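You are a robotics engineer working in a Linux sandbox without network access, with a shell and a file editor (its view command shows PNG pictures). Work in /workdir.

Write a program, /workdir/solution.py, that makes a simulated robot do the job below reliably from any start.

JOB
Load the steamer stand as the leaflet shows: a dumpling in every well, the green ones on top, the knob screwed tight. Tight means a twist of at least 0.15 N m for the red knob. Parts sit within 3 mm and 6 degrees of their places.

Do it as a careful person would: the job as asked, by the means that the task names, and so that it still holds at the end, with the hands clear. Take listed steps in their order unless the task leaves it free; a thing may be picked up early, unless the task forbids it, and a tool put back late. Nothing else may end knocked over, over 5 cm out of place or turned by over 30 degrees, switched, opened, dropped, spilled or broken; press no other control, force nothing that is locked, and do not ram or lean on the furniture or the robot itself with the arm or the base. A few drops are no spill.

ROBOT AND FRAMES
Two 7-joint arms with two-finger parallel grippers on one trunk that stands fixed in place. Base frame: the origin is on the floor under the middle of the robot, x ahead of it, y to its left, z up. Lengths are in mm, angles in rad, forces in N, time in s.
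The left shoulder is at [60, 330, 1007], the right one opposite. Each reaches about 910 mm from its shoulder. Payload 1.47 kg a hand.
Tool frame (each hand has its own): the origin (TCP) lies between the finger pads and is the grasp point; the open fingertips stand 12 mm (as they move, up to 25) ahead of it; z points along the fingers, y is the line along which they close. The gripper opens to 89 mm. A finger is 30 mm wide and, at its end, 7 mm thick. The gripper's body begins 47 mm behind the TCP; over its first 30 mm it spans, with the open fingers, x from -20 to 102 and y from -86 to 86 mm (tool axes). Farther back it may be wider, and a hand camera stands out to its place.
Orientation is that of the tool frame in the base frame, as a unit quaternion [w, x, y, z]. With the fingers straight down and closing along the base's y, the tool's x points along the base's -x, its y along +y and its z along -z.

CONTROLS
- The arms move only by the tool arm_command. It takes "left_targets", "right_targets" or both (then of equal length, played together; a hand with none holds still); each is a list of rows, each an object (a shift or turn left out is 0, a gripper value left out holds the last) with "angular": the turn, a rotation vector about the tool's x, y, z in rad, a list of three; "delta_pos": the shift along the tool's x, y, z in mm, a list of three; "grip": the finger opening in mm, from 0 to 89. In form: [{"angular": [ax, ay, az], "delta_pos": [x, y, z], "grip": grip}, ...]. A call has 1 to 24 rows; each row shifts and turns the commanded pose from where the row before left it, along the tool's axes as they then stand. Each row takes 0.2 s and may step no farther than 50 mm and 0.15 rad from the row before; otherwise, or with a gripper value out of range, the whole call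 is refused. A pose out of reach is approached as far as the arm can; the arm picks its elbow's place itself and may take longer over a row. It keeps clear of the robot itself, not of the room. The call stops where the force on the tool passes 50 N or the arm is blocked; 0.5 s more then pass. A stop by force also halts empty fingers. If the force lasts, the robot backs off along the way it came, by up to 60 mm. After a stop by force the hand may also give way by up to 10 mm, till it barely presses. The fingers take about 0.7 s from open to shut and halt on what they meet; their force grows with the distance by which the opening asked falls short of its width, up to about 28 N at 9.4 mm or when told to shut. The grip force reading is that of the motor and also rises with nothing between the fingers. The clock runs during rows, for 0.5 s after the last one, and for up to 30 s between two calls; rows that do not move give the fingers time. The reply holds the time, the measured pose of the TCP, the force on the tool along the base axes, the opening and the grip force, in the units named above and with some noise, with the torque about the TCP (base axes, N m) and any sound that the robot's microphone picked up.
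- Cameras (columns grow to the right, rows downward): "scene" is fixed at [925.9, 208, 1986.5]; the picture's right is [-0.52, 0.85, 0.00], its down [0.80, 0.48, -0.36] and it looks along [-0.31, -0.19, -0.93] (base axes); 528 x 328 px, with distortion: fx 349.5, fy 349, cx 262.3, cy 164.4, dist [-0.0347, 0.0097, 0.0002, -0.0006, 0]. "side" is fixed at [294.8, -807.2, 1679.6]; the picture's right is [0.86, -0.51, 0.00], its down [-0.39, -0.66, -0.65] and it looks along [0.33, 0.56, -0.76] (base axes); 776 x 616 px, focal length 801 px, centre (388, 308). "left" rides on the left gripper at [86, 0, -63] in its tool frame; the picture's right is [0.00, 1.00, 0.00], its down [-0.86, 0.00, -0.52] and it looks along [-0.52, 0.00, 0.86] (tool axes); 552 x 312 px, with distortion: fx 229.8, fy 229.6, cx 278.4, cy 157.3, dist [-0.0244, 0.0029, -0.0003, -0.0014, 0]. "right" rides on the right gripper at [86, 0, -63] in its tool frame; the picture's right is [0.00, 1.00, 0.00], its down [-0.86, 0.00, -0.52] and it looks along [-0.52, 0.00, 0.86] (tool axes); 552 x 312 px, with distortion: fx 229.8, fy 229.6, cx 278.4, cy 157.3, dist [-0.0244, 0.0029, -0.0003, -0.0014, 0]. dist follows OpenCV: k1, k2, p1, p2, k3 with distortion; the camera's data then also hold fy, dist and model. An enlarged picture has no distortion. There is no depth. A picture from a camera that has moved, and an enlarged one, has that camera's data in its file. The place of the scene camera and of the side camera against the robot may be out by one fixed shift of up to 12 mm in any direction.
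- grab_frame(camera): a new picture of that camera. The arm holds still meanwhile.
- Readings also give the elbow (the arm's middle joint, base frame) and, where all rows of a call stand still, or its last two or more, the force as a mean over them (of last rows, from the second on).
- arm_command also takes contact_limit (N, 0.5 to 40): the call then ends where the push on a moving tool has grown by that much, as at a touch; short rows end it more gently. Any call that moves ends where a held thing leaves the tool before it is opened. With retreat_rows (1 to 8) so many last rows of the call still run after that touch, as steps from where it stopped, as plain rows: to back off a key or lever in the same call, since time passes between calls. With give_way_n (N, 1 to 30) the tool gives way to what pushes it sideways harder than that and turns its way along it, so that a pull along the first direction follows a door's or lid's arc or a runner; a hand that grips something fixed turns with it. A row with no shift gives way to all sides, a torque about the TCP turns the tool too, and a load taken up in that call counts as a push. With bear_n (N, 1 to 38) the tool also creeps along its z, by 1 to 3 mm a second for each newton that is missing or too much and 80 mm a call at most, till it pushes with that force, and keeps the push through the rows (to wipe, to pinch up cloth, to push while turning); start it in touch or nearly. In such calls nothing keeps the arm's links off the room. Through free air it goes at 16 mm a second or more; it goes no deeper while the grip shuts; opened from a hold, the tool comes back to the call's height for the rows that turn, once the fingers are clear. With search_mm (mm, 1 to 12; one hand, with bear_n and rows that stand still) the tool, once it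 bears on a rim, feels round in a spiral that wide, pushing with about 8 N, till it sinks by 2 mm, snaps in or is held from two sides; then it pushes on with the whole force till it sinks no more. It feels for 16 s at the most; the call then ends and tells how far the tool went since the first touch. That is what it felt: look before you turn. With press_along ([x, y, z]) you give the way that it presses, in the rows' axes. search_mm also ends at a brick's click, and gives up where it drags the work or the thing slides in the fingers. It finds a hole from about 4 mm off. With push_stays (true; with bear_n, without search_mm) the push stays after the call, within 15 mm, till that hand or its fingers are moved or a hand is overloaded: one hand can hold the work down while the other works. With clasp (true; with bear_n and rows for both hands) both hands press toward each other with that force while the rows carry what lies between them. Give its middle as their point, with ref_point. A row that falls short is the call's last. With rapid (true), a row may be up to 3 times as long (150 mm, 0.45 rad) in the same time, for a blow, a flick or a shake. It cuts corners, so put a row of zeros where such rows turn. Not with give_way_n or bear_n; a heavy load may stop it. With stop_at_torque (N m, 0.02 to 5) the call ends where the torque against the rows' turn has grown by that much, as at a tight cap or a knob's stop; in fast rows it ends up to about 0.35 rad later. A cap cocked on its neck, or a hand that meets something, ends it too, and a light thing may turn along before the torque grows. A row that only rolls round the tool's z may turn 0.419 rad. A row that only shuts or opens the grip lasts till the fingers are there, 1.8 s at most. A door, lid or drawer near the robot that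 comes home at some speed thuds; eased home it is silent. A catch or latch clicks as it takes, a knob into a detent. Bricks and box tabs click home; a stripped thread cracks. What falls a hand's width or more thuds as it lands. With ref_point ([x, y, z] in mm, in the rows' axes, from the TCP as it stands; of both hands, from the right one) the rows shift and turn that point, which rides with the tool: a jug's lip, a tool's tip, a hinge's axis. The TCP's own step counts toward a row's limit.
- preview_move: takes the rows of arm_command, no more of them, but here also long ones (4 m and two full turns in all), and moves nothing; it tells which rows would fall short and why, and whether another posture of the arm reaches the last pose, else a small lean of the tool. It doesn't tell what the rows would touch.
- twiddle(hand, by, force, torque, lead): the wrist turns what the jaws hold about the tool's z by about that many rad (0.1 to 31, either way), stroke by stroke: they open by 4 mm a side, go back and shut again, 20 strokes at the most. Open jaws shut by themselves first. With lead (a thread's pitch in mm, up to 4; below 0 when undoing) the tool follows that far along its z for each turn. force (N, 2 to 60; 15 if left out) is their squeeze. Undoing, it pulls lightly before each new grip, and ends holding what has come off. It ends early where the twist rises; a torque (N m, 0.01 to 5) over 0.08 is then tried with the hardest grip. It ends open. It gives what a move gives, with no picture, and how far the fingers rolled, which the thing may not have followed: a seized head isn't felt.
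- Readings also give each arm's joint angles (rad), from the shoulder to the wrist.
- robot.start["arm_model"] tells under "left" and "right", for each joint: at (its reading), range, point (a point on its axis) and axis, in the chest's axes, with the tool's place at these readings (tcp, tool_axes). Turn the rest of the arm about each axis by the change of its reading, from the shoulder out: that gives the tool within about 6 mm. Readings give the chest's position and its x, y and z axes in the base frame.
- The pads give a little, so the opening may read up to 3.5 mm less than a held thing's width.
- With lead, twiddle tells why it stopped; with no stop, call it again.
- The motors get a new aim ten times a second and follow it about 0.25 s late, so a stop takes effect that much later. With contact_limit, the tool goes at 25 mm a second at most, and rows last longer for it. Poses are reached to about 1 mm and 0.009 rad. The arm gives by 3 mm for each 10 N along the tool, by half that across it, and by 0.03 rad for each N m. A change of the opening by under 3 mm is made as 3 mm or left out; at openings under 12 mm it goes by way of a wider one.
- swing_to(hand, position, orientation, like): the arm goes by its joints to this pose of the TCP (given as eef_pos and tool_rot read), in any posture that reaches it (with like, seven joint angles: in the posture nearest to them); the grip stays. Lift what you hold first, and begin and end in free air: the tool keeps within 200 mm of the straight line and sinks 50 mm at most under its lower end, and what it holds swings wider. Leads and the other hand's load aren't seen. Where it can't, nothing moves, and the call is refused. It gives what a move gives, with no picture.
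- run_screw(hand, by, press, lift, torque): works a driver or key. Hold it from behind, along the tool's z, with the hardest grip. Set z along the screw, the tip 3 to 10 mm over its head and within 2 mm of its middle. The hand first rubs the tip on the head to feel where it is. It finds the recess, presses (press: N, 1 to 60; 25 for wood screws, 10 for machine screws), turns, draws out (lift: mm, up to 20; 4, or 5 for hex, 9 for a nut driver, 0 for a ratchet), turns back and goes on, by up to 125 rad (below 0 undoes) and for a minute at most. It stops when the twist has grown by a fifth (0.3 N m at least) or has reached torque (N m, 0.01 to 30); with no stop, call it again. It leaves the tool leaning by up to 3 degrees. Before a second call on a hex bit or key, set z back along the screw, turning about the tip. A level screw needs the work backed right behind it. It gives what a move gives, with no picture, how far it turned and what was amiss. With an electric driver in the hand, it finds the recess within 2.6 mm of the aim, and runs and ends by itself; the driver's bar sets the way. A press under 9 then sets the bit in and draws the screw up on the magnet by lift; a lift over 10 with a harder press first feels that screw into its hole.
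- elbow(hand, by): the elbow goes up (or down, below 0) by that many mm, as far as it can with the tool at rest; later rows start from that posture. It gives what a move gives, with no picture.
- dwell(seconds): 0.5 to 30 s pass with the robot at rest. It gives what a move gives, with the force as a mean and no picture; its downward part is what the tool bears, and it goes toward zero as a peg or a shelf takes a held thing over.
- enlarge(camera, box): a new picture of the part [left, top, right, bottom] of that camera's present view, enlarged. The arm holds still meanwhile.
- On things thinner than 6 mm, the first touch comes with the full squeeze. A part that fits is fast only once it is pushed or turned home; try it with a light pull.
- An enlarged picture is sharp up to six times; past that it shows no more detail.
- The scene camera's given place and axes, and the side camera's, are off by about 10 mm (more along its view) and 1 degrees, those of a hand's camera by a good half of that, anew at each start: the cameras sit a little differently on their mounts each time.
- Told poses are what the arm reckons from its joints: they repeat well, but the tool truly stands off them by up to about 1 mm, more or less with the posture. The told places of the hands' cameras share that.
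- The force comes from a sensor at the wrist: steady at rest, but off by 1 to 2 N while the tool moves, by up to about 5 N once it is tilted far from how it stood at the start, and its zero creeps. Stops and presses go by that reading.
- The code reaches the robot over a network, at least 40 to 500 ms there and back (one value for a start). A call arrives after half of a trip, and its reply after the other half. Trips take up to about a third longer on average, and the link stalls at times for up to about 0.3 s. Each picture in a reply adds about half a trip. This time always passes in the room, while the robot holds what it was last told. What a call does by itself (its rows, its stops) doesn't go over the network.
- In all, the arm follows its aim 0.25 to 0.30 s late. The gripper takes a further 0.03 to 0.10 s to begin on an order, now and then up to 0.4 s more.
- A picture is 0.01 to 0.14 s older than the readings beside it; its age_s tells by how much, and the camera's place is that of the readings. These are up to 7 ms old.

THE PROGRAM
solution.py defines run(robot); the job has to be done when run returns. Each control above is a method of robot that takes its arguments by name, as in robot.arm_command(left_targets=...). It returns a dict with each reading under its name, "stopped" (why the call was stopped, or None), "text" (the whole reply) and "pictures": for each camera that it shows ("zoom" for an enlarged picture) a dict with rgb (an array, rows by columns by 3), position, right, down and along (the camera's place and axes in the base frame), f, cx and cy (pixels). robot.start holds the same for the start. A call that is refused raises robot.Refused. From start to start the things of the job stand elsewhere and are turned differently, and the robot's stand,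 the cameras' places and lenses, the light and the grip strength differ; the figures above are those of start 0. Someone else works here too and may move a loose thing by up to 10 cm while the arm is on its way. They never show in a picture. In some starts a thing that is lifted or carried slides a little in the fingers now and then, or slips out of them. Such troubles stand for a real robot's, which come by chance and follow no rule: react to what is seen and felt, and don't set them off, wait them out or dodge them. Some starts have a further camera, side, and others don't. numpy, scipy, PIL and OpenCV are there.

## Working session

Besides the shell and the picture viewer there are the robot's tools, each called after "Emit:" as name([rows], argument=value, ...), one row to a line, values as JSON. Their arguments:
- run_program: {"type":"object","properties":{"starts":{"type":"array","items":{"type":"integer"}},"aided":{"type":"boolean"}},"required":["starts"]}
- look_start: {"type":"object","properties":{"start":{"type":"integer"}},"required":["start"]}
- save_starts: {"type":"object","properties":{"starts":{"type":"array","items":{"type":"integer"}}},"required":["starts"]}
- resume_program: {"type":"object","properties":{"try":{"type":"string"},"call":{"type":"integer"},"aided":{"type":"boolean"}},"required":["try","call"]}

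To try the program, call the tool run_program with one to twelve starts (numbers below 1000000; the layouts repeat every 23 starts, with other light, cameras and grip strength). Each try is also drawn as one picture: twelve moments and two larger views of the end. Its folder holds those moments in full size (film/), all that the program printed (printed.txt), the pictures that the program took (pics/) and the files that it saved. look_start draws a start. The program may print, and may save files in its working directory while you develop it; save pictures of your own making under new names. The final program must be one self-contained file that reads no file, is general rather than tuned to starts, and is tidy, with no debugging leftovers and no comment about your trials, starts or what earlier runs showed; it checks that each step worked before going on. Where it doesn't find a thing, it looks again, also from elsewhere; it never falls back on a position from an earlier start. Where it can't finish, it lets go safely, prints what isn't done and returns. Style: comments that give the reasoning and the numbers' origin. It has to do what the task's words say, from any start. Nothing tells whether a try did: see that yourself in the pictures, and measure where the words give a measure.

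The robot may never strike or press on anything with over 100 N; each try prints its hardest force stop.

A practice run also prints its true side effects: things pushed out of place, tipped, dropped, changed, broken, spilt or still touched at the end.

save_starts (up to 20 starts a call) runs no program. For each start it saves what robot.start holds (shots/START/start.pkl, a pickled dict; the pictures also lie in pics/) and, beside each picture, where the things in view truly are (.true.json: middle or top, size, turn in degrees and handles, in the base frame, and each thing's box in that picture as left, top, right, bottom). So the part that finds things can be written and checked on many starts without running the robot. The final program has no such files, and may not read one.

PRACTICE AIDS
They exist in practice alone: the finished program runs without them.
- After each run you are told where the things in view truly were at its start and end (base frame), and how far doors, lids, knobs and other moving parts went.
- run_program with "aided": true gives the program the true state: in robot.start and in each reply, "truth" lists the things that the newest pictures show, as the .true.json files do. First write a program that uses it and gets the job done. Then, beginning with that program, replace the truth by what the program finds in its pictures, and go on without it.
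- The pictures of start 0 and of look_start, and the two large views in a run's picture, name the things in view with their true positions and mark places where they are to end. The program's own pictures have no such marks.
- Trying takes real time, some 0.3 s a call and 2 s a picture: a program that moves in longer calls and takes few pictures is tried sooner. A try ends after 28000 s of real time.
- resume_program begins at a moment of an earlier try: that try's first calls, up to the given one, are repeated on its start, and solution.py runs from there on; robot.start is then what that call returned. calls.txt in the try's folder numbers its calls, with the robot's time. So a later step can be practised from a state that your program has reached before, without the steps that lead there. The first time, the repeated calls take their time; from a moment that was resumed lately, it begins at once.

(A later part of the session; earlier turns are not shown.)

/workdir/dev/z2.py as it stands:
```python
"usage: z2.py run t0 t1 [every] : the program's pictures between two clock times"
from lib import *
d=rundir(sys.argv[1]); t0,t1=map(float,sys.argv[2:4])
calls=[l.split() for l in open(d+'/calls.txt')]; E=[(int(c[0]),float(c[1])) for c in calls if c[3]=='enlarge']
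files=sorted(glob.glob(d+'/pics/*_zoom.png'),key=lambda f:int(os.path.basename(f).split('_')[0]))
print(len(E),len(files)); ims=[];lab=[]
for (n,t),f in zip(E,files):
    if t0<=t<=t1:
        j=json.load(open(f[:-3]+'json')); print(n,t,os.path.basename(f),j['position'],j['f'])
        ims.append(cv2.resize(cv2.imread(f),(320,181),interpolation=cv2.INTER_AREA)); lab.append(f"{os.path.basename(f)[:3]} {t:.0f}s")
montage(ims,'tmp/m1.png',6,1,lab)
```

View /workdir/tmp/m1.png

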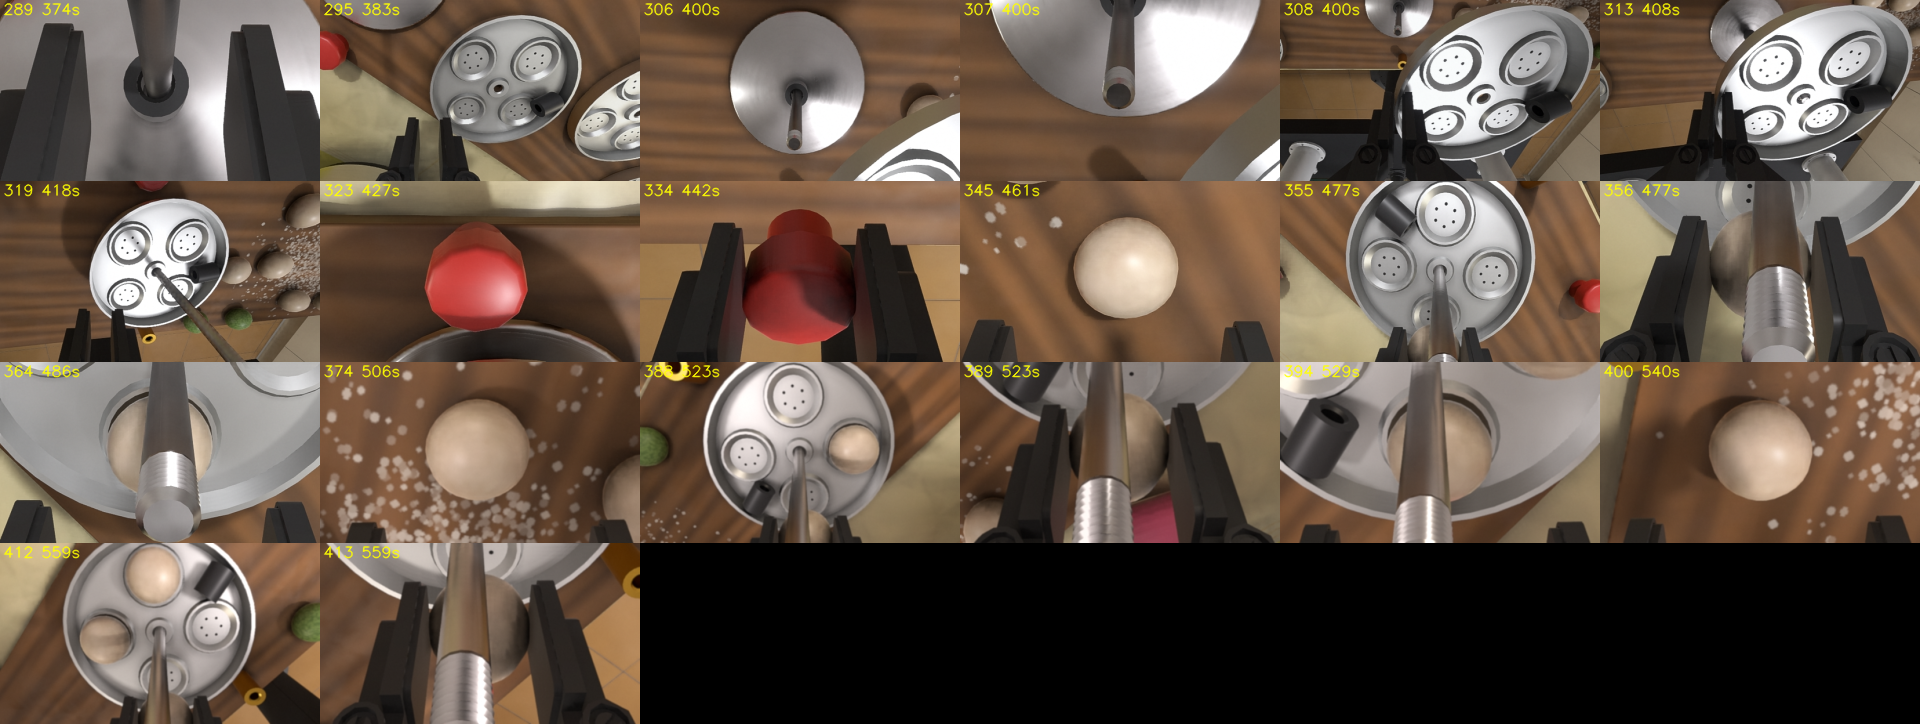

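```bash
cd /workdir && cat src/e_scene.py
```

```text
# ----------------------------------------------------------------------------------------------
# What lies where
# ----------------------------------------------------------------------------------------------
SMALL = (WHEAT, GREEN, SHORT, LONG, KNOB)


def colour_mask(view, colour):
    return colour(*np.moveaxis(view.tone, -1, 0))


def thick_spots(mask, least, spacing):
    """Pixel places (column, row) and radii of the largest circles that fit a mask, at least `spacing` apart."""
    depth = cv2.distanceTransform(np.pad(mask, 1).astype(np.uint8), cv2.DIST_L2, 5)[1:-1, 1:-1]
    spots = []
    while depth.max() >= least:
        _, radius, _, place = cv2.minMaxLoc(depth)
        spots.append((np.array(place, float), radius))
        cv2.circle(depth, place, round(max(spacing, 1.4 * radius)), 0, -1)
    return spots


def blobs(view, kind, scale, nearer):
    """Pixels at which a part of this kind may be, at this scale or up to so many times nearer."""
    mask = colour_mask(view, kind.colour) & (view.covered < 0.5)
    if kind is WHEAT:
        mask &= view.contrast < 0.10 + 0.15 / scale
    mask = cv2.morphologyEx(mask.astype(np.uint8), cv2.MORPH_OPEN, disc(scale))
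    # Highlights and bores leave holes.
    mask = ndimage.binary_fill_holes(cv2.morphologyEx(mask, cv2.MORPH_CLOSE, disc((0 if kind is WHEAT else 3) * scale)))
    if kind in (WHEAT, GREEN):
        return [uv for uv, radius in thick_spots(mask, 9 * scale, 26 * scale) if radius < 24 * scale * nearer]
    count, _, stats, centres = cv2.connectedComponentsWithStats(mask.astype(np.uint8))
    return [centres[i] for i in range(1, count) if 130 < stats[i, 4] / scale ** 2 < 1600 * nearer ** 2]


def best_pose(views, kind, point, floors, enough):
    """The pose that explains the pictures best, of a part near `point` that rests at one of these heights."""
    def each(thing, slack):      # views from different postures disagree by a millimetre, so each may shift it
        fits = [fit_outline([view], thing, slack, (2, 1.2)) for view in views]
        return replace(thing, match=np.mean([fit.match for fit in fits]))

    def resting(frame, floor):
        guess = Thing(kind, point * [1, 1, 0], frame)
        return replace(guess, centre=guess.centre + UP * (floor - guess.bottom()))

    fits = [fit_outline(views, resting(np.eye(3), floor), (10, 10, 0.1, 0.1), (9, 6, 4, 2)) for floor in floors]
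    upright = max((each(fit, (1, 1, 0.3, 0.1)) for fit in fits), key=lambda fit: fit.match)
    upright.frame = np.eye(3)
    if upright.match > enough:
        return upright
    starts = ([(90, yaw) for yaw in range(0, 180, 45)] if kind in (SHORT, LONG) else
              [(90, yaw) for yaw in range(0, 360, 45)] + [(180, 0)] if kind is KNOB else
              [(tilt, yaw) for tilt in (30, 71, 159) for yaw in range(0, 360, 90)])
    fits = [fit_outline(views, resting(turn(heading(yaw), tilt), min(floors)), (10, 10, 3, 30), (9, 6, 4, 2, 1.2))
            for tilt, yaw in starts]
    fits = [each(fit_outline(views, fit, (10, 10, 3, 30), (2, 1.2)), (1, 1, 1, 0.1))
            for fit in sorted(fits, key=lambda fit: -fit.match)[:4]]
    best = max(fits, key=lambda fit: fit.match)
    if len(views) > 1: dbg('     poses', round(upright.match, 2), [(round(float(f.match), 2), round(tilt_of(f.axis)), round(bearing(f.axis)), round(float(f.bottom()), 1)) for f in fits])  #DBG
    return best if best.match > upright.match + 0.05 and tilt_of(best.axis) > 10 else upright


def dumpling_pose(views, guess):
    """A dumpling's pose from its silhouettes, and by how much that matches better than any quite other one."""
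    rises = np.linspace(1, -1, 3000)       # axes 4 degrees apart on a golden spiral, the first upright
    axes = heading(137.508 * np.arange(len(rises))) * np.sqrt(1 - rises ** 2)[:, None] + np.outer(rises, UP)
    sightings = []
    for view in views:
        sight = unit(guess.centre - view.C)
        near = fit_outline([view], guess, (10, 10, 0.5, 0.1), (12, 8, 4), axes=swing(sight))
        near.centre = weigh_axes(view, near.centre, guess.axis[None])[1][0]
        matches, centres = weigh_axes(view, near.centre, axes)
        if matches.max() > 0.6 and coloured_share([view], near) > 0.25:
            sightings.append((matches, centres, np.eye(3) - np.outer(sight, sight)))
    if not sightings:
        return replace(guess, match=0.0), 0.0
    matches = np.mean([matches for matches, _, _ in sightings], 0)
    # Other things being equal, it lies on one of the three sides that bear it on level ground.
    marks = matches + 0.05 * np.exp(-np.square((tilt_of(axes)[:, None] - [0, 71, 159]) / 8)).max(1)
    best = 0 if marks[0] > marks.max() - 0.03 or tilt_of(axes[marks.argmax()]) < 12 else marks.argmax()
    centre = np.linalg.solve(sum(across for _, _, across in sightings) + 0.02 * np.eye(3),
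                             sum(across @ centres[best] for _, centres, across in sightings) + 0.02 * guess.centre)
    fit = replace(guess, centre=centre, frame=swing(axes[best]), match=matches[best])
    return fit, (marks[best] - marks[axes @ axes[best] < 0.8].max()) * (len(sightings) > 1)


class Table:
    """The board's outline and the furniture round it, worked out from views from above."""

    HALF = np.array([124.0, 500.0])      # half the board's size
    CELL = 2.5
    GRID = np.stack(np.meshgrid(np.arange(300, 1000, CELL), np.arange(-850, 850, CELL), indexing="ij"), -1)

    def chart(self, views, colour, z):
        """For each cell of the plane at this height, the share of the views that show this colour there."""
        points = np.dstack([self.GRID, np.full(self.GRID.shape[:2], z)])
        votes, seen = np.zeros((2, *points.shape[:2]))
        for view in views:
            uv = view.project(points)
            shown = view.shows(uv)
            seen += shown
            votes += shown * sample(colour_mask(view, colour).astype(np.float32), uv)
        return votes / np.maximum(seen, 1)

    def discs(self, views, kind, floor, hints=()):
        """Steel discs of this kind's size that rest at this height, each with the views that show it.

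        A loaded plate shows little steel, so the places in `hints` are tried in any case."""
        steel = (self.chart(views, is_steel, floor + kind.height) > 0.4).astype(np.uint8)
        steel = ndimage.binary_fill_holes(cv2.morphologyEx(steel, cv2.MORPH_CLOSE, disc(2)))
        found = []
        spots = thick_spots(steel, 40 / self.CELL, 100 / self.CELL)
        for place in [self.GRID[int(row), int(column)] for (column, row), _ in spots] + list(hints):
            guess = standing(kind, place, floor)
            near = [view for view in views if view.holds(view.project(guess.centre), -30)]
            found.append((fit_outline(near, guess, (30, 30, 0.3, 2), (20, 14, 8, 4, 2), 1.5), near))
        return sorted(found, key=lambda pair: -pair[0].match)

    def find_plates(self, views):
        """The plates that lie on the table: discs with vents."""
        plates = [max((fit_vents(near, replace(rim, frame=rim.frame @ turn(UP, yaw)), (10, 10, 4, 6, 20))
                       for yaw in range(0, 90, 15)), key=lambda fit: fit.match)
                  for rim, near in self.discs(views, PLATE, BOARD_Z)]
        return [replace(plate, sure=True) for plate in plates if plate.match >= 14 and plate.centre[2] < BOARD_Z + 25]

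    def find_board(self, views):
        """The board is wood with cloth beyond its far edge and its ends.  (The floor before it looks like wood.)"""
        evidence = (self.chart(views, is_wood, BOARD_Z) - self.chart(views, is_cloth, BOARD_Z)).astype(np.float32)
        offsets = np.moveaxis(np.mgrid[-80:81, -220:221], 0, -1) * self.CELL
        best = -np.inf
        for angle in np.arange(-5, 5.1, 0.5):
            axes = turn(UP, angle)[:2, :2]
            across, along = np.moveaxis(offsets @ axes, -1, 0)
            inside = np.minimum(self.HALF[0] - across, self.HALF[1] - abs(along))
            template = np.clip(inside / 2, -1, 1) * (abs(inside) < 25) + 0.1 * (inside > 25)
            scores = cv2.filter2D(evidence, -1, template * (across > -self.HALF[0]), borderType=cv2.BORDER_CONSTANT)
            _, score, _, (column, row) = cv2.minMaxLoc(scores)
            if score > best:
                best, self.middle, self.axes = score, self.GRID[row, column], axes

    def inset(self, points):
        """How far points lie inside the board's outline; below 0 if outside."""
        return np.minimum(*np.moveaxis(self.HALF - abs((points[..., :2] - self.middle) @ self.axes), -1, 0))

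    def before(self, points):
        """How far points lie before the board's near edge, where the table ends too."""
        return -self.HALF[0] - (points[..., :2] - self.middle) @ self.axes[:, 0]

    def floor(self, points, margin=0.0):
        return np.where(self.inset(points) > -margin, BOARD_Z, CLOTH_Z)

    def is_open(self, view, point):
        """Whether a point lies on the board or amid bare cloth, not on furniture or beyond the table."""
        around = point * [1, 1, 0] + UP * CLOTH_Z + ring(30, 24)
        around = around[view.shows(view.project(around))]
        bare = (self.inset(around) > 0) | is_cloth(*sample(view.tone, view.project(around)).T)
        return self.inset(point) > -5 or self.before(point) < 10 and bare.sum() > 0.3 * len(around)

    def floors(self, point):
        """What a part at this place may rest on: near the board's edge, either."""
        return sorted({float(self.floor(point, -20)), float(self.floor(point, 20))})

    def find_parts(self, views, tier=None):
        """The small parts on the board, on the cloth and on the stand's top plate, the surest first."""
        sightings = []
        for view in views:
            scale = float(view.scale(view.at_height(view.centre, BOARD_Z + 10)))
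            for kind in SMALL:
                for uv in blobs(view, kind, scale, 1.6 if tier else 1.0):
                    floors = self.floors(view.at_height(uv, BOARD_Z + 12))
                    if tier:
                        off = [apart(view.at_height(uv, z), tier.centre)
                               for z in np.linspace(tier.centre[2] + 10, BOARD_Z + 50, 4)]
                        if off[0] < PLATE.radius - 8:
                            floors = [tier.place(WELLS[0])[2]]
                        elif min(off) < PLATE.radius - 8:      # a glimpse of a lower tier
                            continue
                    point = view.at_height(uv, floors[-1] + kind.height * (0.5 if kind in (WHEAT, GREEN) else 0.7))
                    if view.holds(uv, 11 * scale) and (floors[0] > BOARD_Z or self.is_open(view, point)):
                        thing = best_pose([view], kind, point, floors, 0.72)
                        share = coloured_share([view], thing)
                        LOG.append(('cand', kind.name, thing.centre, thing.axis, thing.match, share, view.n))  #DBG
                        if thing.match > 0.55 and share > 0.45:
                            sightings.append(thing)
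        found = []
        for thing in sorted(sightings, key=lambda thing: -thing.match):
            if all(apart(thing.centre, other.centre) > 18 for other in found):
                same = [s for s in sightings if s.kind is thing.kind and np.linalg.norm(s.centre - thing.centre) < 16]
                chances = sum(view.holds(view.project(thing.centre), 20 * view.scale(thing.centre)) for view in views)
                found.append(replace(thing, match=thing.match - 0.12 * max(chances - len(same), 0)))
        return sorted(found, key=lambda thing: -thing.match)

    def ceiling(self, points):
        """Views from above say little of heights, so these are bounded by what was measured of the furniture:
        the cup and the rolling board are low, the bowls behind them 115 mm high, and the leaflet leans back
        by 30 degrees."""
        across, along = np.moveaxis((points[..., :2] - self.middle) @ self.axes, -1, 0)
        beyond = across - self.HALF[0] - 36
        return CLOTH_Z + np.maximum(np.where((beyond > 0) & (along > -330), 126, 48), 1.75 * beyond)

    def find_furniture(self, views, things):
        """Points on all beside the board that no line of sight to bare cloth, or to a part, has cleared."""
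        masks = []
        for view in views:
            scale = float(view.scale(view.at_height(view.centre, BOARD_Z)))
            pixels = np.dstack(np.meshgrid(*map(np.arange, view.size)))
            other = (~colour_mask(view, is_cloth) & (self.inset(view.at_height(pixels, BOARD_Z)) < -5)).astype(np.uint8)
            for thing in (t for t in things if self.inset(t.centre) < t.kind.radius + 20):
                hull = cv2.convexHull(view.project(thing.place(thing.kind.shell * 1.1)).astype(np.int32))
                own = cv2.fillConvexPoly(np.zeros_like(other), hull, 1)
                if own.any():       # furniture may stand before a part of it
                    shown = cv2.dilate(own & colour_mask(view, thing.kind.colour), disc(2 * scale))
                    other[(own > 0) & ndimage.binary_fill_holes(shown)] = 0
            # Shadows leave slivers only.  Those go, and the corners of larger things stay.
            other &= cv2.dilate(cv2.erode(other, disc(5 * scale)), disc(7 * scale))
            _, labels, stats, _ = cv2.connectedComponentsWithStats(other)
            white = np.bincount(labels.ravel(), (colour_mask(view, is_steel) | colour_mask(view, is_wheat)).ravel())
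            flour = (stats[:, 4] < 2500 * scale ** 2) & (white > 0.6 * stats[:, 4])
            other[flour[labels]] = 0
            masks.append(cv2.morphologyEx(other, cv2.MORPH_CLOSE, disc(4 * scale)))
        points = []
        for step, low, high in (4, 0, 48), (10, 40, 250):       # finely where the fingers go
            cells = np.moveaxis(np.mgrid[350:1050:step, -800:800:step, low + step / 2:high:step], 0, -1) + UP * CLOTH_Z
            solid = (self.inset(cells) < -6) & (self.before(cells) < 0) & (cells[..., 2] < self.ceiling(cells))
            for view, mask in zip(views, masks):
                uv = view.project(cells[solid])
                solid[solid.copy()] = ~view.shows(uv) | (sample(mask, uv) > 0)
            points.append(cells[solid & ~ndimage.binary_erosion(solid, border_value=1)])
        edge = np.concatenate([np.linspace(a, b, 200) for a, b in zip([(-1, -1), (-1, 1), (1, 1), (1, -1)],
                                                                     [(-1, 1), (1, 1), (1, -1), (-1, -1)])])
        self.furniture = np.concatenate(points)
        self.rim = np.c_[self.middle + (edge * self.HALF) @ self.axes.T, np.full(len(edge), BOARD_Z - 3)]


def measure_tint(camera, views):
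    """The board's tone tells a camera's cast and exposure.

    Board and cloth are the commonest pair of hues that differ by 0.24 in red and 0.12 in blue, under any cast."""
    tones = np.concatenate([view.raw_tone[::4, ::4].reshape(-1, 3) for view in views])
    edges = np.arange(-1.5, 1.5, 0.02)
    counts = ndimage.gaussian_filter(np.histogram2d(tones[:, 0], tones[:, 1], [edges, edges])[0], (1.5, 3))
    pairs = counts * np.roll(counts, (12, -6), (0, 1))
    hue = edges[list(np.unravel_index(pairs.argmax(), pairs.shape))] + 0.01
    camera.tint = np.median(tones[(abs(tones[:, :2] - hue) < (0.13, 0.25)).all(1)], 0)
    for view in views:
        view.__dict__.pop("tone", None)
```

```bash
cd /workdir && cat src/d_shapes.py; sed -n 1,200p src/a_basics.py | grep -n -A12 -E "^class (Thing|Trouble|Lost|Slipped|Stuck|Bumped|Failure)" | head -120
```

```text
# ----------------------------------------------------------------------------------------------
# The parts, and how their outlines are fitted to pictures
# ----------------------------------------------------------------------------------------------
# Colours, as tests on View.tone: a is redness, b blueness and l lightness, all 0 for the board.
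def is_wheat(a, b, l):
    return (a > -0.27) & (a < -0.09) & (a + b > -0.10) & (a + b < 0.08) & (l > -0.7)


def is_green(a, b, l):
    return (a < -0.33) & (a + b < -0.40)


def is_brass(a, b, l):
    return (b < -0.42) & (a > -0.22) & (a < 0.45)


def is_black(a, b, l):
    return (l < -0.05) & (b > 0.19) & (a < -0.12) & (a + b > -0.03) | (l < -1.2) & (a + b > -0.2) & (a < 0.3)


def is_red(a, b, l):
    return (a > 0.40) & (b < 0.30 + 0.15 * a)


def is_steel(a, b, l):
    return (a < -0.13) & (b > 0.15) & (a + b > -0.07) & (l > -0.2)


def is_cloth(a, b, l):
    return (a < -0.10) & (a > -0.40) & (a + b < -0.06)


def is_wood(a, b, l):
    return (a > -0.13) & (a < 0.22) & (abs(b) < 0.30)


def lathe(profile, spacing=6.0):
    """Points about this far apart on the surface that a profile sweeps round the z axis."""
    steps = [np.linspace(a, b, math.ceil(math.dist(a, b) / spacing), endpoint=False)
             for a, b in zip(profile, profile[1:])]
    return np.concatenate([ring(r, max(round(2 * math.pi * r / spacing), 1)) + UP * h
                           for r, h in [*np.concatenate(steps), profile[-1]]])


@dataclass(eq=False)
class Kind:
    """A part of round section.  Each piece is a convex profile of (radius, height) pairs."""
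    name: str
    pieces: list
    colour: object = None
    trust: tuple = (0.25, -0.25)       # what a mm of its colour, and of another, counts towards being inside

    def __post_init__(self):
        self.radius, self.height = np.concatenate(self.pieces).max(0)
        self.rings = [np.concatenate([ring(r, 48) + UP * (h - self.height / 2) for r, h in piece])
                      for piece in self.pieces]
        self.shell = np.concatenate([lathe([(0, piece[0][1]), *piece, (0, piece[-1][1])])
                                     for piece in self.pieces]) - UP * self.height / 2


BUN = [[(14, 0), (17.4, 4.7), (18.8, 10.6), (17.7, 17), (14.4, 22.6), (7.9, 27), (0, 29)]]
WHEAT, GREEN = Kind("wheat dumpling", BUN, is_wheat, (0.04, -0.08)), Kind("green dumpling", BUN, is_green)
SHORT = Kind("short spacer", [[(10, 0), (10, 22)]], is_black, (0.15, 0.0))      # their sides mirror the board
LONG = Kind("long spacer", [[(10, 0), (10, 38)]], is_brass, (0.15, 0.0))
KNOB = Kind("knob", [[(10.4, 0), (10.4, 17)], [(15.7, 17), (15.7, 28.5), (14.4, 30)]], is_red)
PLATE = Kind("plate", [[(73, 17)]], is_steel)      # the rim alone: the wall below it mirrors the table
FOOT = Kind("stand", [[(63.5, 5), (0, 12)]], is_steel)
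ROD = Kind("rod", [[(4, 0), (4, 10.7), (2.8, 12)]])                    # its threaded end
DUMPLINGS, SPACERS = (WHEAT, GREEN), (SHORT, LONG)
WELLS = ring(43, 4) + UP * (4 - PLATE.height / 2)                      # their floors, from a plate's centre
VENTS = np.array([well + ring(8, 6, bearing(well)) for well in WELLS])  # six dark holes in each
PLATE.shell = np.concatenate([lathe([(71, 0), (73.5, 17), (70, 17), (69, 5)]), lathe([(11, HUB), (6, HUB)]),
                              *(well + UP * PLATE.height / 2 + ring(21, 22) + UP * 4 for well in WELLS)])
PLATE.shell -= UP * PLATE.height / 2
FOOT.shell = np.concatenate([lathe([(64, 5), (10, 12)], 8), lathe([(4.2, 12), (4.2, 169)], 5)]) - UP * FOOT.height / 2


@dataclass(eq=False)
class Thing:
    kind: Kind
    centre: np.ndarray         # half way up its axis
    frame: np.ndarray          # z is its axis
    match: float = 0.0         # the share of its outline that the pictures bore out
    sure: bool = False         # whether it has been seen how it lies
    misses: int = 0            # how often the hand has failed to take it
    moves: int = 0             # how often it has been set aside

    @property
    def axis(self):
        return self.frame[:, 2]

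    def place(self, points):
        return self.centre + points @ self.frame.T

    def carried(self, p, R):
        """Where it is in the base frame, if it is given in a frame of this pose."""
        return replace(self, centre=p + R @ self.centre, frame=R @ self.frame)

    def seen_from(self, p, R):
        return self.carried(-R.T @ p, R.T)

    def moved(self, x, match=0.0):
        """Shifted by x[:3] and turned by the rotation vector x[3:]."""
        frame = Rotation.from_rotvec(x[3:]).as_matrix() @ self.frame
        return replace(self, centre=self.centre + x[:3], frame=frame, match=match)

    def bottom(self):
        return self.place(self.kind.shell)[:, 2].min()


def standing(kind, point, floor, yaw=0.0):
    return Thing(kind, np.r_[point[:2], floor + kind.height / 2], turn(UP, yaw))


def outline(view, thing, count=72):
    """Visible points on a thing's silhouette: in space, in the picture, and their outward normals."""
    hulls, rows = [], []
    for rings in thing.kind.rings:
        points = thing.place(rings)
        uv = view.project(points)
        order = cv2.convexHull(uv.astype(np.float32), returnPoints=False)[:, 0]
        hulls.append(np.c_[points, uv][np.r_[order, order[0]]])
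    loops = list(hulls)
    facing = unit(view.C - thing.centre) @ thing.axis
    if thing.kind in (SHORT, LONG, ROD) and abs(facing) > 0.65:      # a flat end's rim stands out all round
        end = slice(-48, None) if facing > 0 else slice(0, 48)
        order = cv2.convexHull(uv[end].astype(np.float32), returnPoints=False)[:, 0]
        loops.append(np.c_[points, uv][end][np.r_[order, order[0]]])
    for hull in loops:
        steps = np.diff(hull, axis=0)
        along = np.r_[0, np.cumsum(np.hypot(steps[:, 3], steps[:, 4]) + 1e-6)]
        t = (np.arange(count) + 0.5) / count * along[-1]
        i = np.searchsorted(along, t) - 1
        row = np.c_[hull[i] + steps[i] * ((t - along[i]) / np.diff(along)[i])[:, None],
                    unit(steps[i][:, [4, 3]] * [1, -1])]
        for other in hulls if len(hulls) > 1 else []:
            if other is not hull:
                contour = other[:, 3:].astype(np.float32)
                row = row[[cv2.pointPolygonTest(contour, tuple(uv), True) < -1 for uv in row[:, 3:5]]]
        rows.append(row)
    rows = np.concatenate(rows)
    rows = rows[view.shows(rows[:, 3:5])]
    return rows[:, :3], rows[:, 3:5], rows[:, 5:]


def seek_edges(view, kind, uv, normal, scale, reach):
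    """Along each normal, the likeliest edge within `reach` mm: its offset in mm and its strength, 0..1."""
    t = np.arange(-math.ceil(reach * scale) - 3, math.ceil(reach * scale) + 3.1, 0.5)
    lines = uv[:, None] + t[:, None] * normal[:, None]
    aside = normal[:, None, ::-1] * [1, -1]
    tone = sum(sample(view.tone, lines + k * aside) for k in (-1, 0, 1)) / 3
    step = np.linalg.norm((tone[:, 4:] - tone[:, :-4]) * TONE_WEIGHTS, axis=-1)
    strength, t = step / (step + 0.15), t[2:-2]
    score = strength - 0.1 * abs(t) / (reach * scale) - 9 * (abs(t) > reach * scale)
    if kind.colour:
        inside = kind.colour(*np.moveaxis(tone[:, 2:-2], -1, 0))
        score += np.cumsum(np.where(inside, *kind.trust), 1) * 0.5 / scale
    if kind is WHEAT:      # it is as pale as flour and cloth, but smooth: its edge is the first from inside
        score[:, 7:] -= np.maximum.accumulate(strength, 1)[:, :-7]
    best = score.argmax(1)
    near = abs(np.arange(len(t)) - best[:, None]) <= 4
    # Halfway up a step is found in plain intensities; logarithms would pull it towards the dark side.
    plain = sample(view.rgb, lines)
    rise = np.linalg.norm(plain[:, 3:-1] - plain[:, 1:-3], axis=-1)
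    return peak_place(rise * near, t, 4) / scale, (strength * near).max(1)


def fit_outline(views, guess, slack, reaches=(6, 4, 2, 1.2), tolerance=0.6, axes=np.eye(3)):
    """Move and tilt a thing until its silhouettes lie on the pictures' edges.

    `slack` says how far it may plausibly be from the guess: mm along the three axes, then degrees of tilt."""
    thing = replace(guess, match=0.0)
    firmness = np.eye(6) / math.radians(slack[3]) ** 2
    firmness[:3, :3] = axes / np.square(slack[:3]) @ axes.T
    for reach in reaches:
        rows, offsets, weights = [], [], []
        for view in views:
            points, uv, normal = outline(view, thing)
            if len(uv) >= 12:
                scale = float(view.scale(thing.centre))
                offset, strength = seek_edges(view, thing.kind, uv, normal, scale, reach)
                out = np.c_[normal, -((uv - view.centre) * normal).sum(1) / view.f] @ view.A.T
                out *= (view.scale(points) / scale)[:, None]
                rows.append(np.c_[out, np.cross(points - thing.centre, out)])
                offsets.append(offset)
                weights.append(np.clip((strength - 0.2) / 0.2, 0, 1))
        if not rows:
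            return thing
        rows, offsets, weights = map(np.concatenate, (rows, offsets, weights))
        strayed = np.r_[thing.centre - guess.centre, np.cross(guess.axis, thing.axis)]
        x = np.zeros(6)
        for spread in np.maximum(reach * np.array([1, 0.5, 0.3, 0.2, 0.2]), 0.3):
            w = weights / (1 + ((offsets - rows @ x) / spread) ** 2) ** 2       # edge points err by about 1 mm
            x = np.linalg.solve(rows.T @ (w[:, None] * rows) + firmness + np.diag([0, 0, 0, 3, 3, 3]),
                                rows.T @ (w * offsets) - firmness @ strayed)
        thing = thing.moved(x, (weights / (1 + ((offsets - rows @ x) / tolerance) ** 4)).mean())
    return thing


def best_loop(scores):
    """One column in each row of a table that closes on itself, so that scores are high and jumps small."""
    jumps, total, steps = np.arange(-6, 7), 0 * scores[0], []
    for row in np.vstack([scores] * 3):       # three laps, so that the middle one joins up
        options = np.array([np.roll(total, jump) - 0.012 * jump ** 2 for jump in jumps])
        steps.append(jumps[options.argmax(0)])
        total = options.max(0) + row
    path = [total.argmax()]
    for step in steps[:0:-1]:
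        path.append((path[-1] - step[path[-1]]) % len(total))
    return np.array(path[::-1][len(scores):2 * len(scores)])


def tangent_planes(view, centre):
    """Trace a dumpling within 5 mm of `centre`.  Returns the normals of planes that touch it and pass
    through the camera, and how far they lie from `centre`."""
    sight, radii = unit(centre - view.C), np.arange(10, 25, 0.1)
    rays = ring(1, 120) @ swing(sight).T
    points = centre + radii[:, None] * rays[:, None]
    tone = np.mean([sample(view.tone, view.project(points + aside * np.cross(sight, rays)[:, None]))
                    for aside in np.linspace(-0.4, 0.4, 5)], 0)
    step = np.linalg.norm((np.roll(tone, 2, 1) - np.roll(tone, -2, 1)) * TONE_WEIGHTS, axis=-1)
    shown = view.shows(view.project(points))
    strength = step / (step + 0.1) * shown * (abs(radii - 17.5) < 7.2)
    # Its inside is smooth, so an edge counts less if another lies between it and the middle.
    inner = np.maximum.accumulate(strength * (radii > 12), 1)
    path = best_loop(strength - 0.5 * np.pad(inner, ((0, 0), (8, 0)))[:, :-8])
    seen = ndimage.minimum_filter1d(shown[np.arange(len(rays)), path], 5, mode="wrap")
    extent = (rays[seen] @ rays[seen].T * radii[path[seen]]).max(1, initial=0)
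    normals = unit(rays[seen] - np.outer(extent / np.linalg.norm(centre - view.C), sight))
    return normals, normals @ (view.C - centre)


def weigh_axes(view, centre, axes):
    """How well a dumpling with each of these axes matches its silhouette (0..1), and where its centre then is."""
    normals, extents = tangent_planes(view, centre)
    if len(normals) < 40:
        return np.zeros(len(axes)), np.tile(centre, (len(axes), 1))
    rises = np.linspace(-1, 1, 801)
    support = (np.c_[np.sqrt(1 - rises ** 2), rises] @ (np.array(BUN[0]) - [0, WHEAT.height / 2]).T).max(1)
    excess, sight = extents - np.interp(axes @ normals.T, rises, support), unit(centre - view.C)
    fits = np.ones_like(excess)
    for _ in range(4):      # the shift is free, as arm and camera err by more than the shapes differ
        firmness = np.einsum("ak,ki,kj->aij", fits ** 2, normals, normals) + 0.3 * np.outer(sight, sight)
        shifts = apply(np.linalg.inv(firmness), (fits ** 2 * excess) @ normals)
        fits = 1 / (1 + ((excess - shifts @ normals.T) / 0.4) ** 2)
    return fits.mean(1), centre + shifts


def fit_part(view, guess, slack):
    """A small part's place from one close view, its height and the way it lies being known."""
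    fit = fit_outline([view], guess, (slack, slack, 0.3, 0.3))
    if guess.kind in DUMPLINGS:        # round shapes are traced more truly than they are fitted, unless partly hidden
        (match,), (centre,) = weigh_axes(view, fit.centre, fit.axis[None])
        if match > min(fit.match, 0.65):
            fit = replace(fit, centre=view.at_height(view.project(centre), guess.centre[2]), match=match)
    # A spacer mirrors what is round it, so its outline alone may have to do.
    borne_out = coloured_share([view], fit) > 0.3 or fit.kind in SPACERS and fit.match > 0.6
    return fit if borne_out else replace(fit, match=0.0)


def coloured_share(views, thing):
    """How much of the thing's inside has its kind's colour."""
    shares = []
    for view in views:
        uv = outline(view, thing)[1]
        middle = view.project(thing.centre)
        uv = np.concatenate([middle + k * (uv - middle) for k in (0.6, 0.7, 0.8)])
        uv = uv[view.shows(uv)]
        smooth = sample(view.contrast, uv) < 0.08 + 0.08 / view.scale(thing.centre)
        shares.append(thing.kind.colour(*sample(view.tone, uv).T) & (smooth | (thing.kind is not WHEAT)))
    return np.concatenate(shares + [[False]]).mean()


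def dark_spots(view, scale):
    """Centres of the spots that are of a vent's size (2.4 mm) and darker than all round them."""
    grey = view.rgb.mean(2)
    around = cv2.morphologyEx(grey, cv2.MORPH_CLOSE, disc(2.5 * scale))
    dark = 1 - grey / (around + 1)
    count, labels, stats, _ = cv2.connectedComponentsWithStats((dark > 0.2).astype(np.uint8))
    size, area = stats[:, 2:4].max(1) / scale, stats[:, 4] / scale ** 2
    keep = np.nonzero((area > 0.5) & (size < 5) & (np.arange(count) > 0))[0]
    return np.reshape(ndimage.center_of_mass(dark - 0.15, labels, keep), (-1, 2))[:, ::-1]


def fit_vents(views, guess, slack, reach=12.0):
    """Fit a plate's pose to its vents, sought within `reach` mm of the guess.  Its match is their count.

    `slack`: mm along x, y and z, degrees of tilt and of yaw."""
    pairs = []
    for view in views:
        spots = dark_spots(view, float(view.scale(guess.centre)))
        for vents in VENTS if len(spots) >= 4 else []:
            uv, scale = view.project(guess.place(vents)), view.scale(guess.place(vents[0]))
            shifts = (spots[:, None] - uv).reshape(-1, 2)
            shifts = shifts[np.linalg.norm(shifts, axis=1) < reach * scale]
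            if len(shifts):
                miss, nearest = cKDTree(spots).query(uv + shifts[:, None])
                best = np.minimum(miss, 2 * scale).sum(1).argmin()
                hit = miss[best] < 2 * scale
                if hit.sum() >= 4:          # a hexagon that is off by one side shares two corners only
                    pairs.append((view, vents[hit], spots[nearest[best, hit]], scale))
    if not pairs:
        return replace(guess, match=0)
    firmness = 1 / np.r_[slack[:3], np.radians([slack[3], slack[3], slack[4]])]
    errors = lambda x: np.concatenate([(v.project(guess.moved(x).place(P)) - uv) / s for v, P, uv, s in pairs])
    x = least_squares(lambda x: np.r_[errors(x).ravel(), 0.3 * firmness * x], np.zeros(6), loss="soft_l1",
                      f_scale=0.3, x_scale=[1, 1, 1, 0.02, 0.02, 0.02]).x
    return guess.moved(x, (np.linalg.norm(errors(x), axis=1) < 1.2).sum())


def disc(radius):
    return cv2.getStructuringElement(cv2.MORPH_ELLIPSE, (2 * max(round(radius), 1) + 1,) * 2)


40:class Failure(Exception):
41-    """The job cannot be carried on."""
42-
43-
44:class Trouble(Exception):
45-    """A step went wrong in a way that a fresh look and another attempt may mend."""
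46-    weight = 1         # how many attempts it uses up
47-
48-
49:class Lost(Trouble):
50-    """Something is not where it was last seen."""
51-    weight = 2
52-
53-
54:class Bumped(Lost):
55-    """The arm ran into something, so it must not try the same many times."""
56-    weight = 9
57-
58-
59:class Stuck(Trouble):
60-    """A joint has come to its end."""
61-
62-
63-class Halted(Exception):
64-    """The arm stopped as for a slip, but the part is still in the fingers."""
65-
66-
67:class Slipped(Lost):
68-    """A part has left the fingers."""
69-
70-
71-def turn(axis, degrees):
72-    """Rotation matrix (or a stack of them) about an axis."""
73-    return Rotation.from_rotvec(np.multiply.outer(np.radians(degrees), np.asarray(axis, float))).as_matrix()
74-
75-
76-def unit(v):
77-    v = np.asarray(v, float)
78-    return v / np.maximum(np.linalg.norm(v, axis=-1, keepdims=True), 1e-9)
79-
```

```bash
cd /workdir && python3 dev/z2.py 056_start232 100 372 | awk '{printf "%s:%s:%s ", $1,$2,substr($3,1,4)}' | fold -w 220; cat src/c_camera.py
```

```text
566:566: 85:112.0:102_ 88:115.1:105_ 91:118.2:109_ 95:124.8:114_ 98:128.0:117_ 101:131.5:121_ 106:154.1:127_ 109:159.7:131_ 113:167.5:136_ 118:176.2:141_ 127:196.0:152_ 138:213.5:164_ 139:213.6:165_ 140:213.8:166_ 150:22
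5.8:177_ 151:225.9:178_ 153:228.1:181_ 154:228.2:182_ 156:230.4:184_ 157:230.5:185_ 159:232.5:187_ 161:234.7:189_ 164:237.9:192_ 167:241.0:196_ 170:244.4:199_ 172:246.6:201_ 175:250.5:204_ 179:257.1:209_ 180:257.3:210_ 1
82:259.4:212_ 183:259.6:213_ 185:261.7:215_ 186:261.9:216_ 188:263.9:218_ 190:266.0:220_ 193:269.4:223_ 196:272.6:227_ 199:275.6:230_ 201:277.8:232_ 204:281.6:235_ 208:294.8:240_ 211:297.9:243_ 214:301.1:246_ 218:307.8:2
50_ 221:310.9:254_ 224:314.0:257_ 230:338.1:264_ 240:354.6:275_ 241:354.7:276_ 242:354.9:277_ # ----------------------------------------------------------------------------------------------
# Hand cameras
# ----------------------------------------------------------------------------------------------
CAMERA_LEAN = 31.14    # degrees by which a hand camera looks towards its fingers
CAMERA_AXES = turn((0, -1, 0), CAMERA_LEAN) @ turn(UP, 90)      # right, down and along in the tool frame
PAD_GIVE = 1.5         # the fingers stand about this much farther apart than the gap reads
SHUT_TIP = 23.15       # tool z of the shut fingertips' edge that the camera sees
TONE_WEIGHTS = np.float32([2, 2, 1])       # hue tells more of an edge than brightness does


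class View:
    """An enlarged (hence undistorted) picture and the true pose of the camera that took it."""

    def __init__(self, picture, camera, gap):
        self.picture, self.camera = picture, camera
        self.rgb = cv2.GaussianBlur(picture["rgb"].astype(np.float32), (0, 0), 0.7)
        self.f = picture["f"]
        self.centre = np.array([picture["cx"], picture["cy"]]) - 0.5        # in array indices
        self.size = np.array(self.rgb.shape[1::-1])
        told = np.column_stack([picture["right"], picture["down"], picture["along"]])
        tool_R = Rotation.from_matrix(told @ CAMERA_AXES.T).as_matrix()
        tool_p = np.array(picture["position"]) - tool_R @ camera.told_place
        self.C, self.A = tool_p + tool_R @ camera.place, tool_R @ camera.axes
        self.covered = np.zeros(self.rgb.shape[:2], np.float32)
        for box in finger_boxes(gap + PAD_GIVE) + [-2, 2, -0.5, 0.5, 0, 0.5]:
            self.cover(tool_p + corners(box) @ tool_R.T)

    def project(self, points):
        d = (points - self.C) @ self.A
        return self.centre + self.f * d[..., :2] / np.maximum(d[..., 2:], 1.0)

    def rays(self, uv):
        d = (np.asarray(uv, float) - self.centre) / self.f
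        return np.concatenate([d, np.ones_like(d[..., :1])], -1) @ self.A.T

    def at_height(self, uv, z):
        d = self.rays(uv)
        return self.C + d * (z - self.C[2]) / np.minimum(d[..., 2:], -1e-3)

    def scale(self, point):
        """Pixels per mm at this point."""
        return self.f / np.maximum((point - self.C) @ self.A[:, 2], 1.0)

    def holds(self, uv, border=0.0):
        return ((uv >= border) & (uv <= self.size - 1 - border)).all(-1)

    def shows(self, uv, border=3.0):
        """Which of these pixels lie in the picture and are not known to be covered."""
        return self.holds(uv, border) & (sample(self.covered, uv) < 0.5)

    def cover(self, points):
        """Leave out what lies behind a convex body."""
        if len(points):
            hull = cv2.convexHull(np.clip(self.project(points), -3e4, 3e4).astype(np.int32))
            cv2.fillConvexPoly(self.covered, hull, 1)

    @cached_property
    def raw_tone(self):
        red, green, blue = np.moveaxis(np.log(self.rgb + 4), -1, 0)
        return np.dstack([red - green, blue - green, green])

    @cached_property
    def tone(self):
        """Log of red/green, of blue/green and of green, each less the board's: free of cast and exposure."""
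        return self.raw_tone - self.camera.tint.astype(np.float32)

    @cached_property
    def contrast(self):
        """Change of tone across two pixels."""
        steps = [cv2.Sobel(self.raw_tone, -1, *d, scale=0.25) * TONE_WEIGHTS for d in ((1, 0), (0, 1))]
        return np.sqrt((np.square(steps)).sum((0, 3)))


def sample(image, uv):
    """Bilinear values of an image at pixel places of any shape."""
    flat = uv.reshape(-1, 2).astype(np.float32)
    padded = np.pad(flat, ((0, 256 - len(flat) % 256), (0, 0))).reshape(-1, 256, 2)       # remap wants a picture
    values = cv2.remap(image, padded, None, cv2.INTER_LINEAR, borderMode=cv2.BORDER_REPLICATE)
    return values.reshape(-1, *image.shape[2:])[:len(flat)].reshape(uv.shape[:-1] + image.shape[2:])


def peak_place(values, places, width):
    """Sub-sample place of the highest peak in each row, from the peak's upper half."""
    top = values.argmax(-1)[..., None]
    weight = np.clip(values - 0.5 * values.max(-1, keepdims=True), 0, None)
    weight = weight * (abs(np.arange(values.shape[-1]) - top) <= width) + 1e-9
    return (weight * places).sum(-1) / weight.sum(-1)


class Camera:
    """A hand camera.  It sits some 6 mm and 0.6 degrees off its told pose, far too much for threading
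    a part onto the rod, so its true pose is worked out from the outlines of the fingers."""

    WIDTH, HEIGHT = 552, 312

    def __init__(self, arm):
        self.arm = arm
        self.lens = arm.robot.start["pictures"][arm.name]
        self.told_place = np.array([86.2, 0.0, -63.3])
        self.place, self.axes = self.told_place, CAMERA_AXES
        self.tint = np.array([0.3, -0.3, 4.4])      # the board's tone, until it has been measured

    def shoot(self, box):
        box = np.clip(np.round(box), 0, [self.WIDTH, self.HEIGHT] * 2).astype(int).tolist()
        reply = self.arm.robot.enlarge(camera=self.arm.name, box=box)
        if reply.get("truth"): LOG.append(('truth', reply["truth"]))  #DBG
        view = View(reply["pictures"]["zoom"], self, self.arm.gap)  #DBG
        view.n = sum(1 for e in LOG if e[0] == 'pic'); LOG.append(('pic', dict(hand=self.arm.name, gap=self.arm.gap, told=self.told_place, place=self.place, axes=self.axes, tint=self.tint, clock=self.arm.clock, joints=self.arm.joints, at=self.arm.at, aim=self.arm.p, by=traceback.extract_stack(limit=4)[0].name + '/' + traceback.extract_stack(limit=3)[0].name + '/' + traceback.extract_stack(limit=2)[0].name)))  #DBG
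        return view  #DBG
        return View(reply["pictures"]["zoom"], self, self.arm.gap)

    def sight(self, point, p, R):
        """With the tool in this pose: a point in the camera's axes, and its pixel in the whole view."""
        d = (R.T @ (point - p) - self.place) @ self.axes
        return d, np.array([self.lens["cx"], self.lens["cy"]]) + self.lens["f"] * d[:2] / d[2]

    def shoot_at(self, point, radius):
        """A picture of all within `radius` of a point."""
        d, middle = self.sight(point, self.arm.at, self.arm.at_R)
        half = np.clip(self.lens["f"] * radius * np.linalg.norm(d) / d[2] ** 2, 24, 155)
        middle = np.clip(middle, half, np.array([self.WIDTH, self.HEIGHT]) - half)
        return self.shoot(np.r_[middle - half, middle + half])

    def pose_for(self, point, distance, yaw, slant):
        """Tool pose that looks at a point from this far, `slant` degrees off the vertical."""
        R = attitude(yaw, np.asarray(slant) - CAMERA_LEAN)
        return point - distance * apply(R, self.axes[:, 2]) - apply(R, self.place), R

    @staticmethod
    def finger_edges(shut, side):
        """Points on one finger's outline (tool frame), the edges' directions and their outward sides."""
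        edges = [((15, 2.6, 0), (15, 5.2, 0), (0, 0, 1), 5),                           # tip
                 ((17.4, 5.95, -4), (17.4, 5.95, -12 if shut else -9), (0, 1, 0), 8)]  # blade
        if shut:
            edges += [((9.1, 12.85, -15), (9.1, 12.85, -36), (0, 1, 0), 20)]           # backing
        else:
            edges += [((10, 0, 0), (-10, 0, 0), (0, -1, 0), 12),                       # pad's end
                      ((-14.5, 0, -5), (-14.5, 0, -28), (0, -1, 0), 20)]               # pad's far side
        origin = np.array([0, 0, SHUT_TIP] if shut else [0, 44.43, 10.97])
        rows = [(origin + point, np.subtract(b, a), out) for a, b, out, n in edges for point in np.linspace(a, b, n)]
        return np.swapaxes(np.array(rows) * [1, side, 1], 0, 1)

    def calibrate(self):
        """Fit the camera's pose to the open and the shut fingers.  Returns the share of their outline that matches."""
        arm = self.arm
        arm.grip(0)
        shut = self.shoot([200, 170, 356, 270])
        self.told_place = arm.at_R.T @ (shut.picture["position"] - arm.at)
        arm.grip(89)
        views = [(shut, True, -1), (shut, True, 1),
                 (self.shoot([60, 180, 230, 312]), False, -1), (self.shoot([326, 180, 496, 312]), False, 1)]
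        return self.fit_fingers(views)

    def fit_fingers(self, views):
        """Each view comes with whether the fingers were shut, and which of them it shows."""
        def pixels(view, points, x):
            d = (points - x[..., None, :3]) @ Rotation.from_rotvec(x.reshape(-1, 6)[0, 3:]).as_matrix() @ CAMERA_AXES
            return view.centre + view.f * d[..., :2] / d[..., 2:]

        def outline(view, edges, x):
            points, along, out = edges
            uv = pixels(view, points, x)
            normal = unit((pixels(view, points + 0.01 * along, x) - uv)[:, ::-1] * [1, -1])
            return uv, normal * np.sign(((pixels(view, points + 0.1 * out, x) - uv) * normal).sum(1))[:, None]

        views = [(view, view.rgb.mean(2), self.finger_edges(shut, side)) for view, shut, side in views]
        # First the shift alone, on a grid: the fingers are darker than whatever lies behind them.
        x = np.r_[self.told_place, 0, 0, 0]
        grid = x + np.pad(np.mgrid[-18:19:1.2, -18:19:1.2, -18:19:1.2].reshape(3, -1).T, ((0, 0), (0, 3)))
        score = 0
        for view, grey, edges in views:
            normal, uv, dim = outline(view, edges, x)[1][::2], pixels(view, edges[0][::2], grid), np.log(grey + 15)
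            score = score + np.clip(sample(dim, uv + 6 * normal) - sample(dim, uv - 6 * normal), 0, 0.5).sum(1)
        x = grid[score.argmax()]
        # Then all six degrees of freedom, on edges sought ever closer to the model's.
        for reach in (12, 12, 8, 5, 4):
            found = []
            for view, grey, edges in views:
                uv, normal = outline(view, edges, x)
                t = np.arange(-reach, reach + 0.1, 0.25)
                profile = sample(grey, uv[:, None] + t[:, None] * normal[:, None])
                rise = profile[:, 4:] - profile[:, :-4]
                offset = peak_place(rise / (profile[:, :-4] + 30) if reach > 5 else rise, t[2:-2], 9)
                good = (rise.max(1) > 4) & view.holds(uv, 8)
                found.append((view, edges[0][good], (uv + offset[:, None] * normal)[good], normal[good]))
            if min(len(points) for _, points, _, _ in found) < 12:
                return 0.0
            fit = least_squares(
                lambda x: np.concatenate([((pixels(v, P, x) - uv) * n).sum(1) for v, P, uv, n in found]),
                x, loss="soft_l1", f_scale=0.3, x_scale=[1, 1, 1, 0.01, 0.01, 0.01])
            x = fit.x
        self.place, self.axes = x[:3], Rotation.from_rotvec(x[3:]).as_matrix() @ CAMERA_AXES
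        dbg('calib', self.arm.name, x[:3] - self.told_place, np.degrees(x[3:]), (abs(fit.fun) < 0.8).sum(), len(fit.fun), self.told_place)  #DBG
        matched = np.concatenate([points for _, points, _, _ in found])[abs(fit.fun) < 0.8]
        # The ten points on the shut tips fix the camera's pitch, and an edge that runs close behind them
        # would spoil it by a degree or so.  So the fit is worth no more than they are.
        tips = (matched[:, 2] == SHUT_TIP).sum()
        self.tips = tips, ((matched[:, 0] == 15) & (matched[:, 2] < 20)).sum(), len(matched); dbg('  tips', self.tips)  #DBG
        return min(len(matched) / sum(len(edges[0]) for _, _, edges in views), 0.2 + tips / 10)
```

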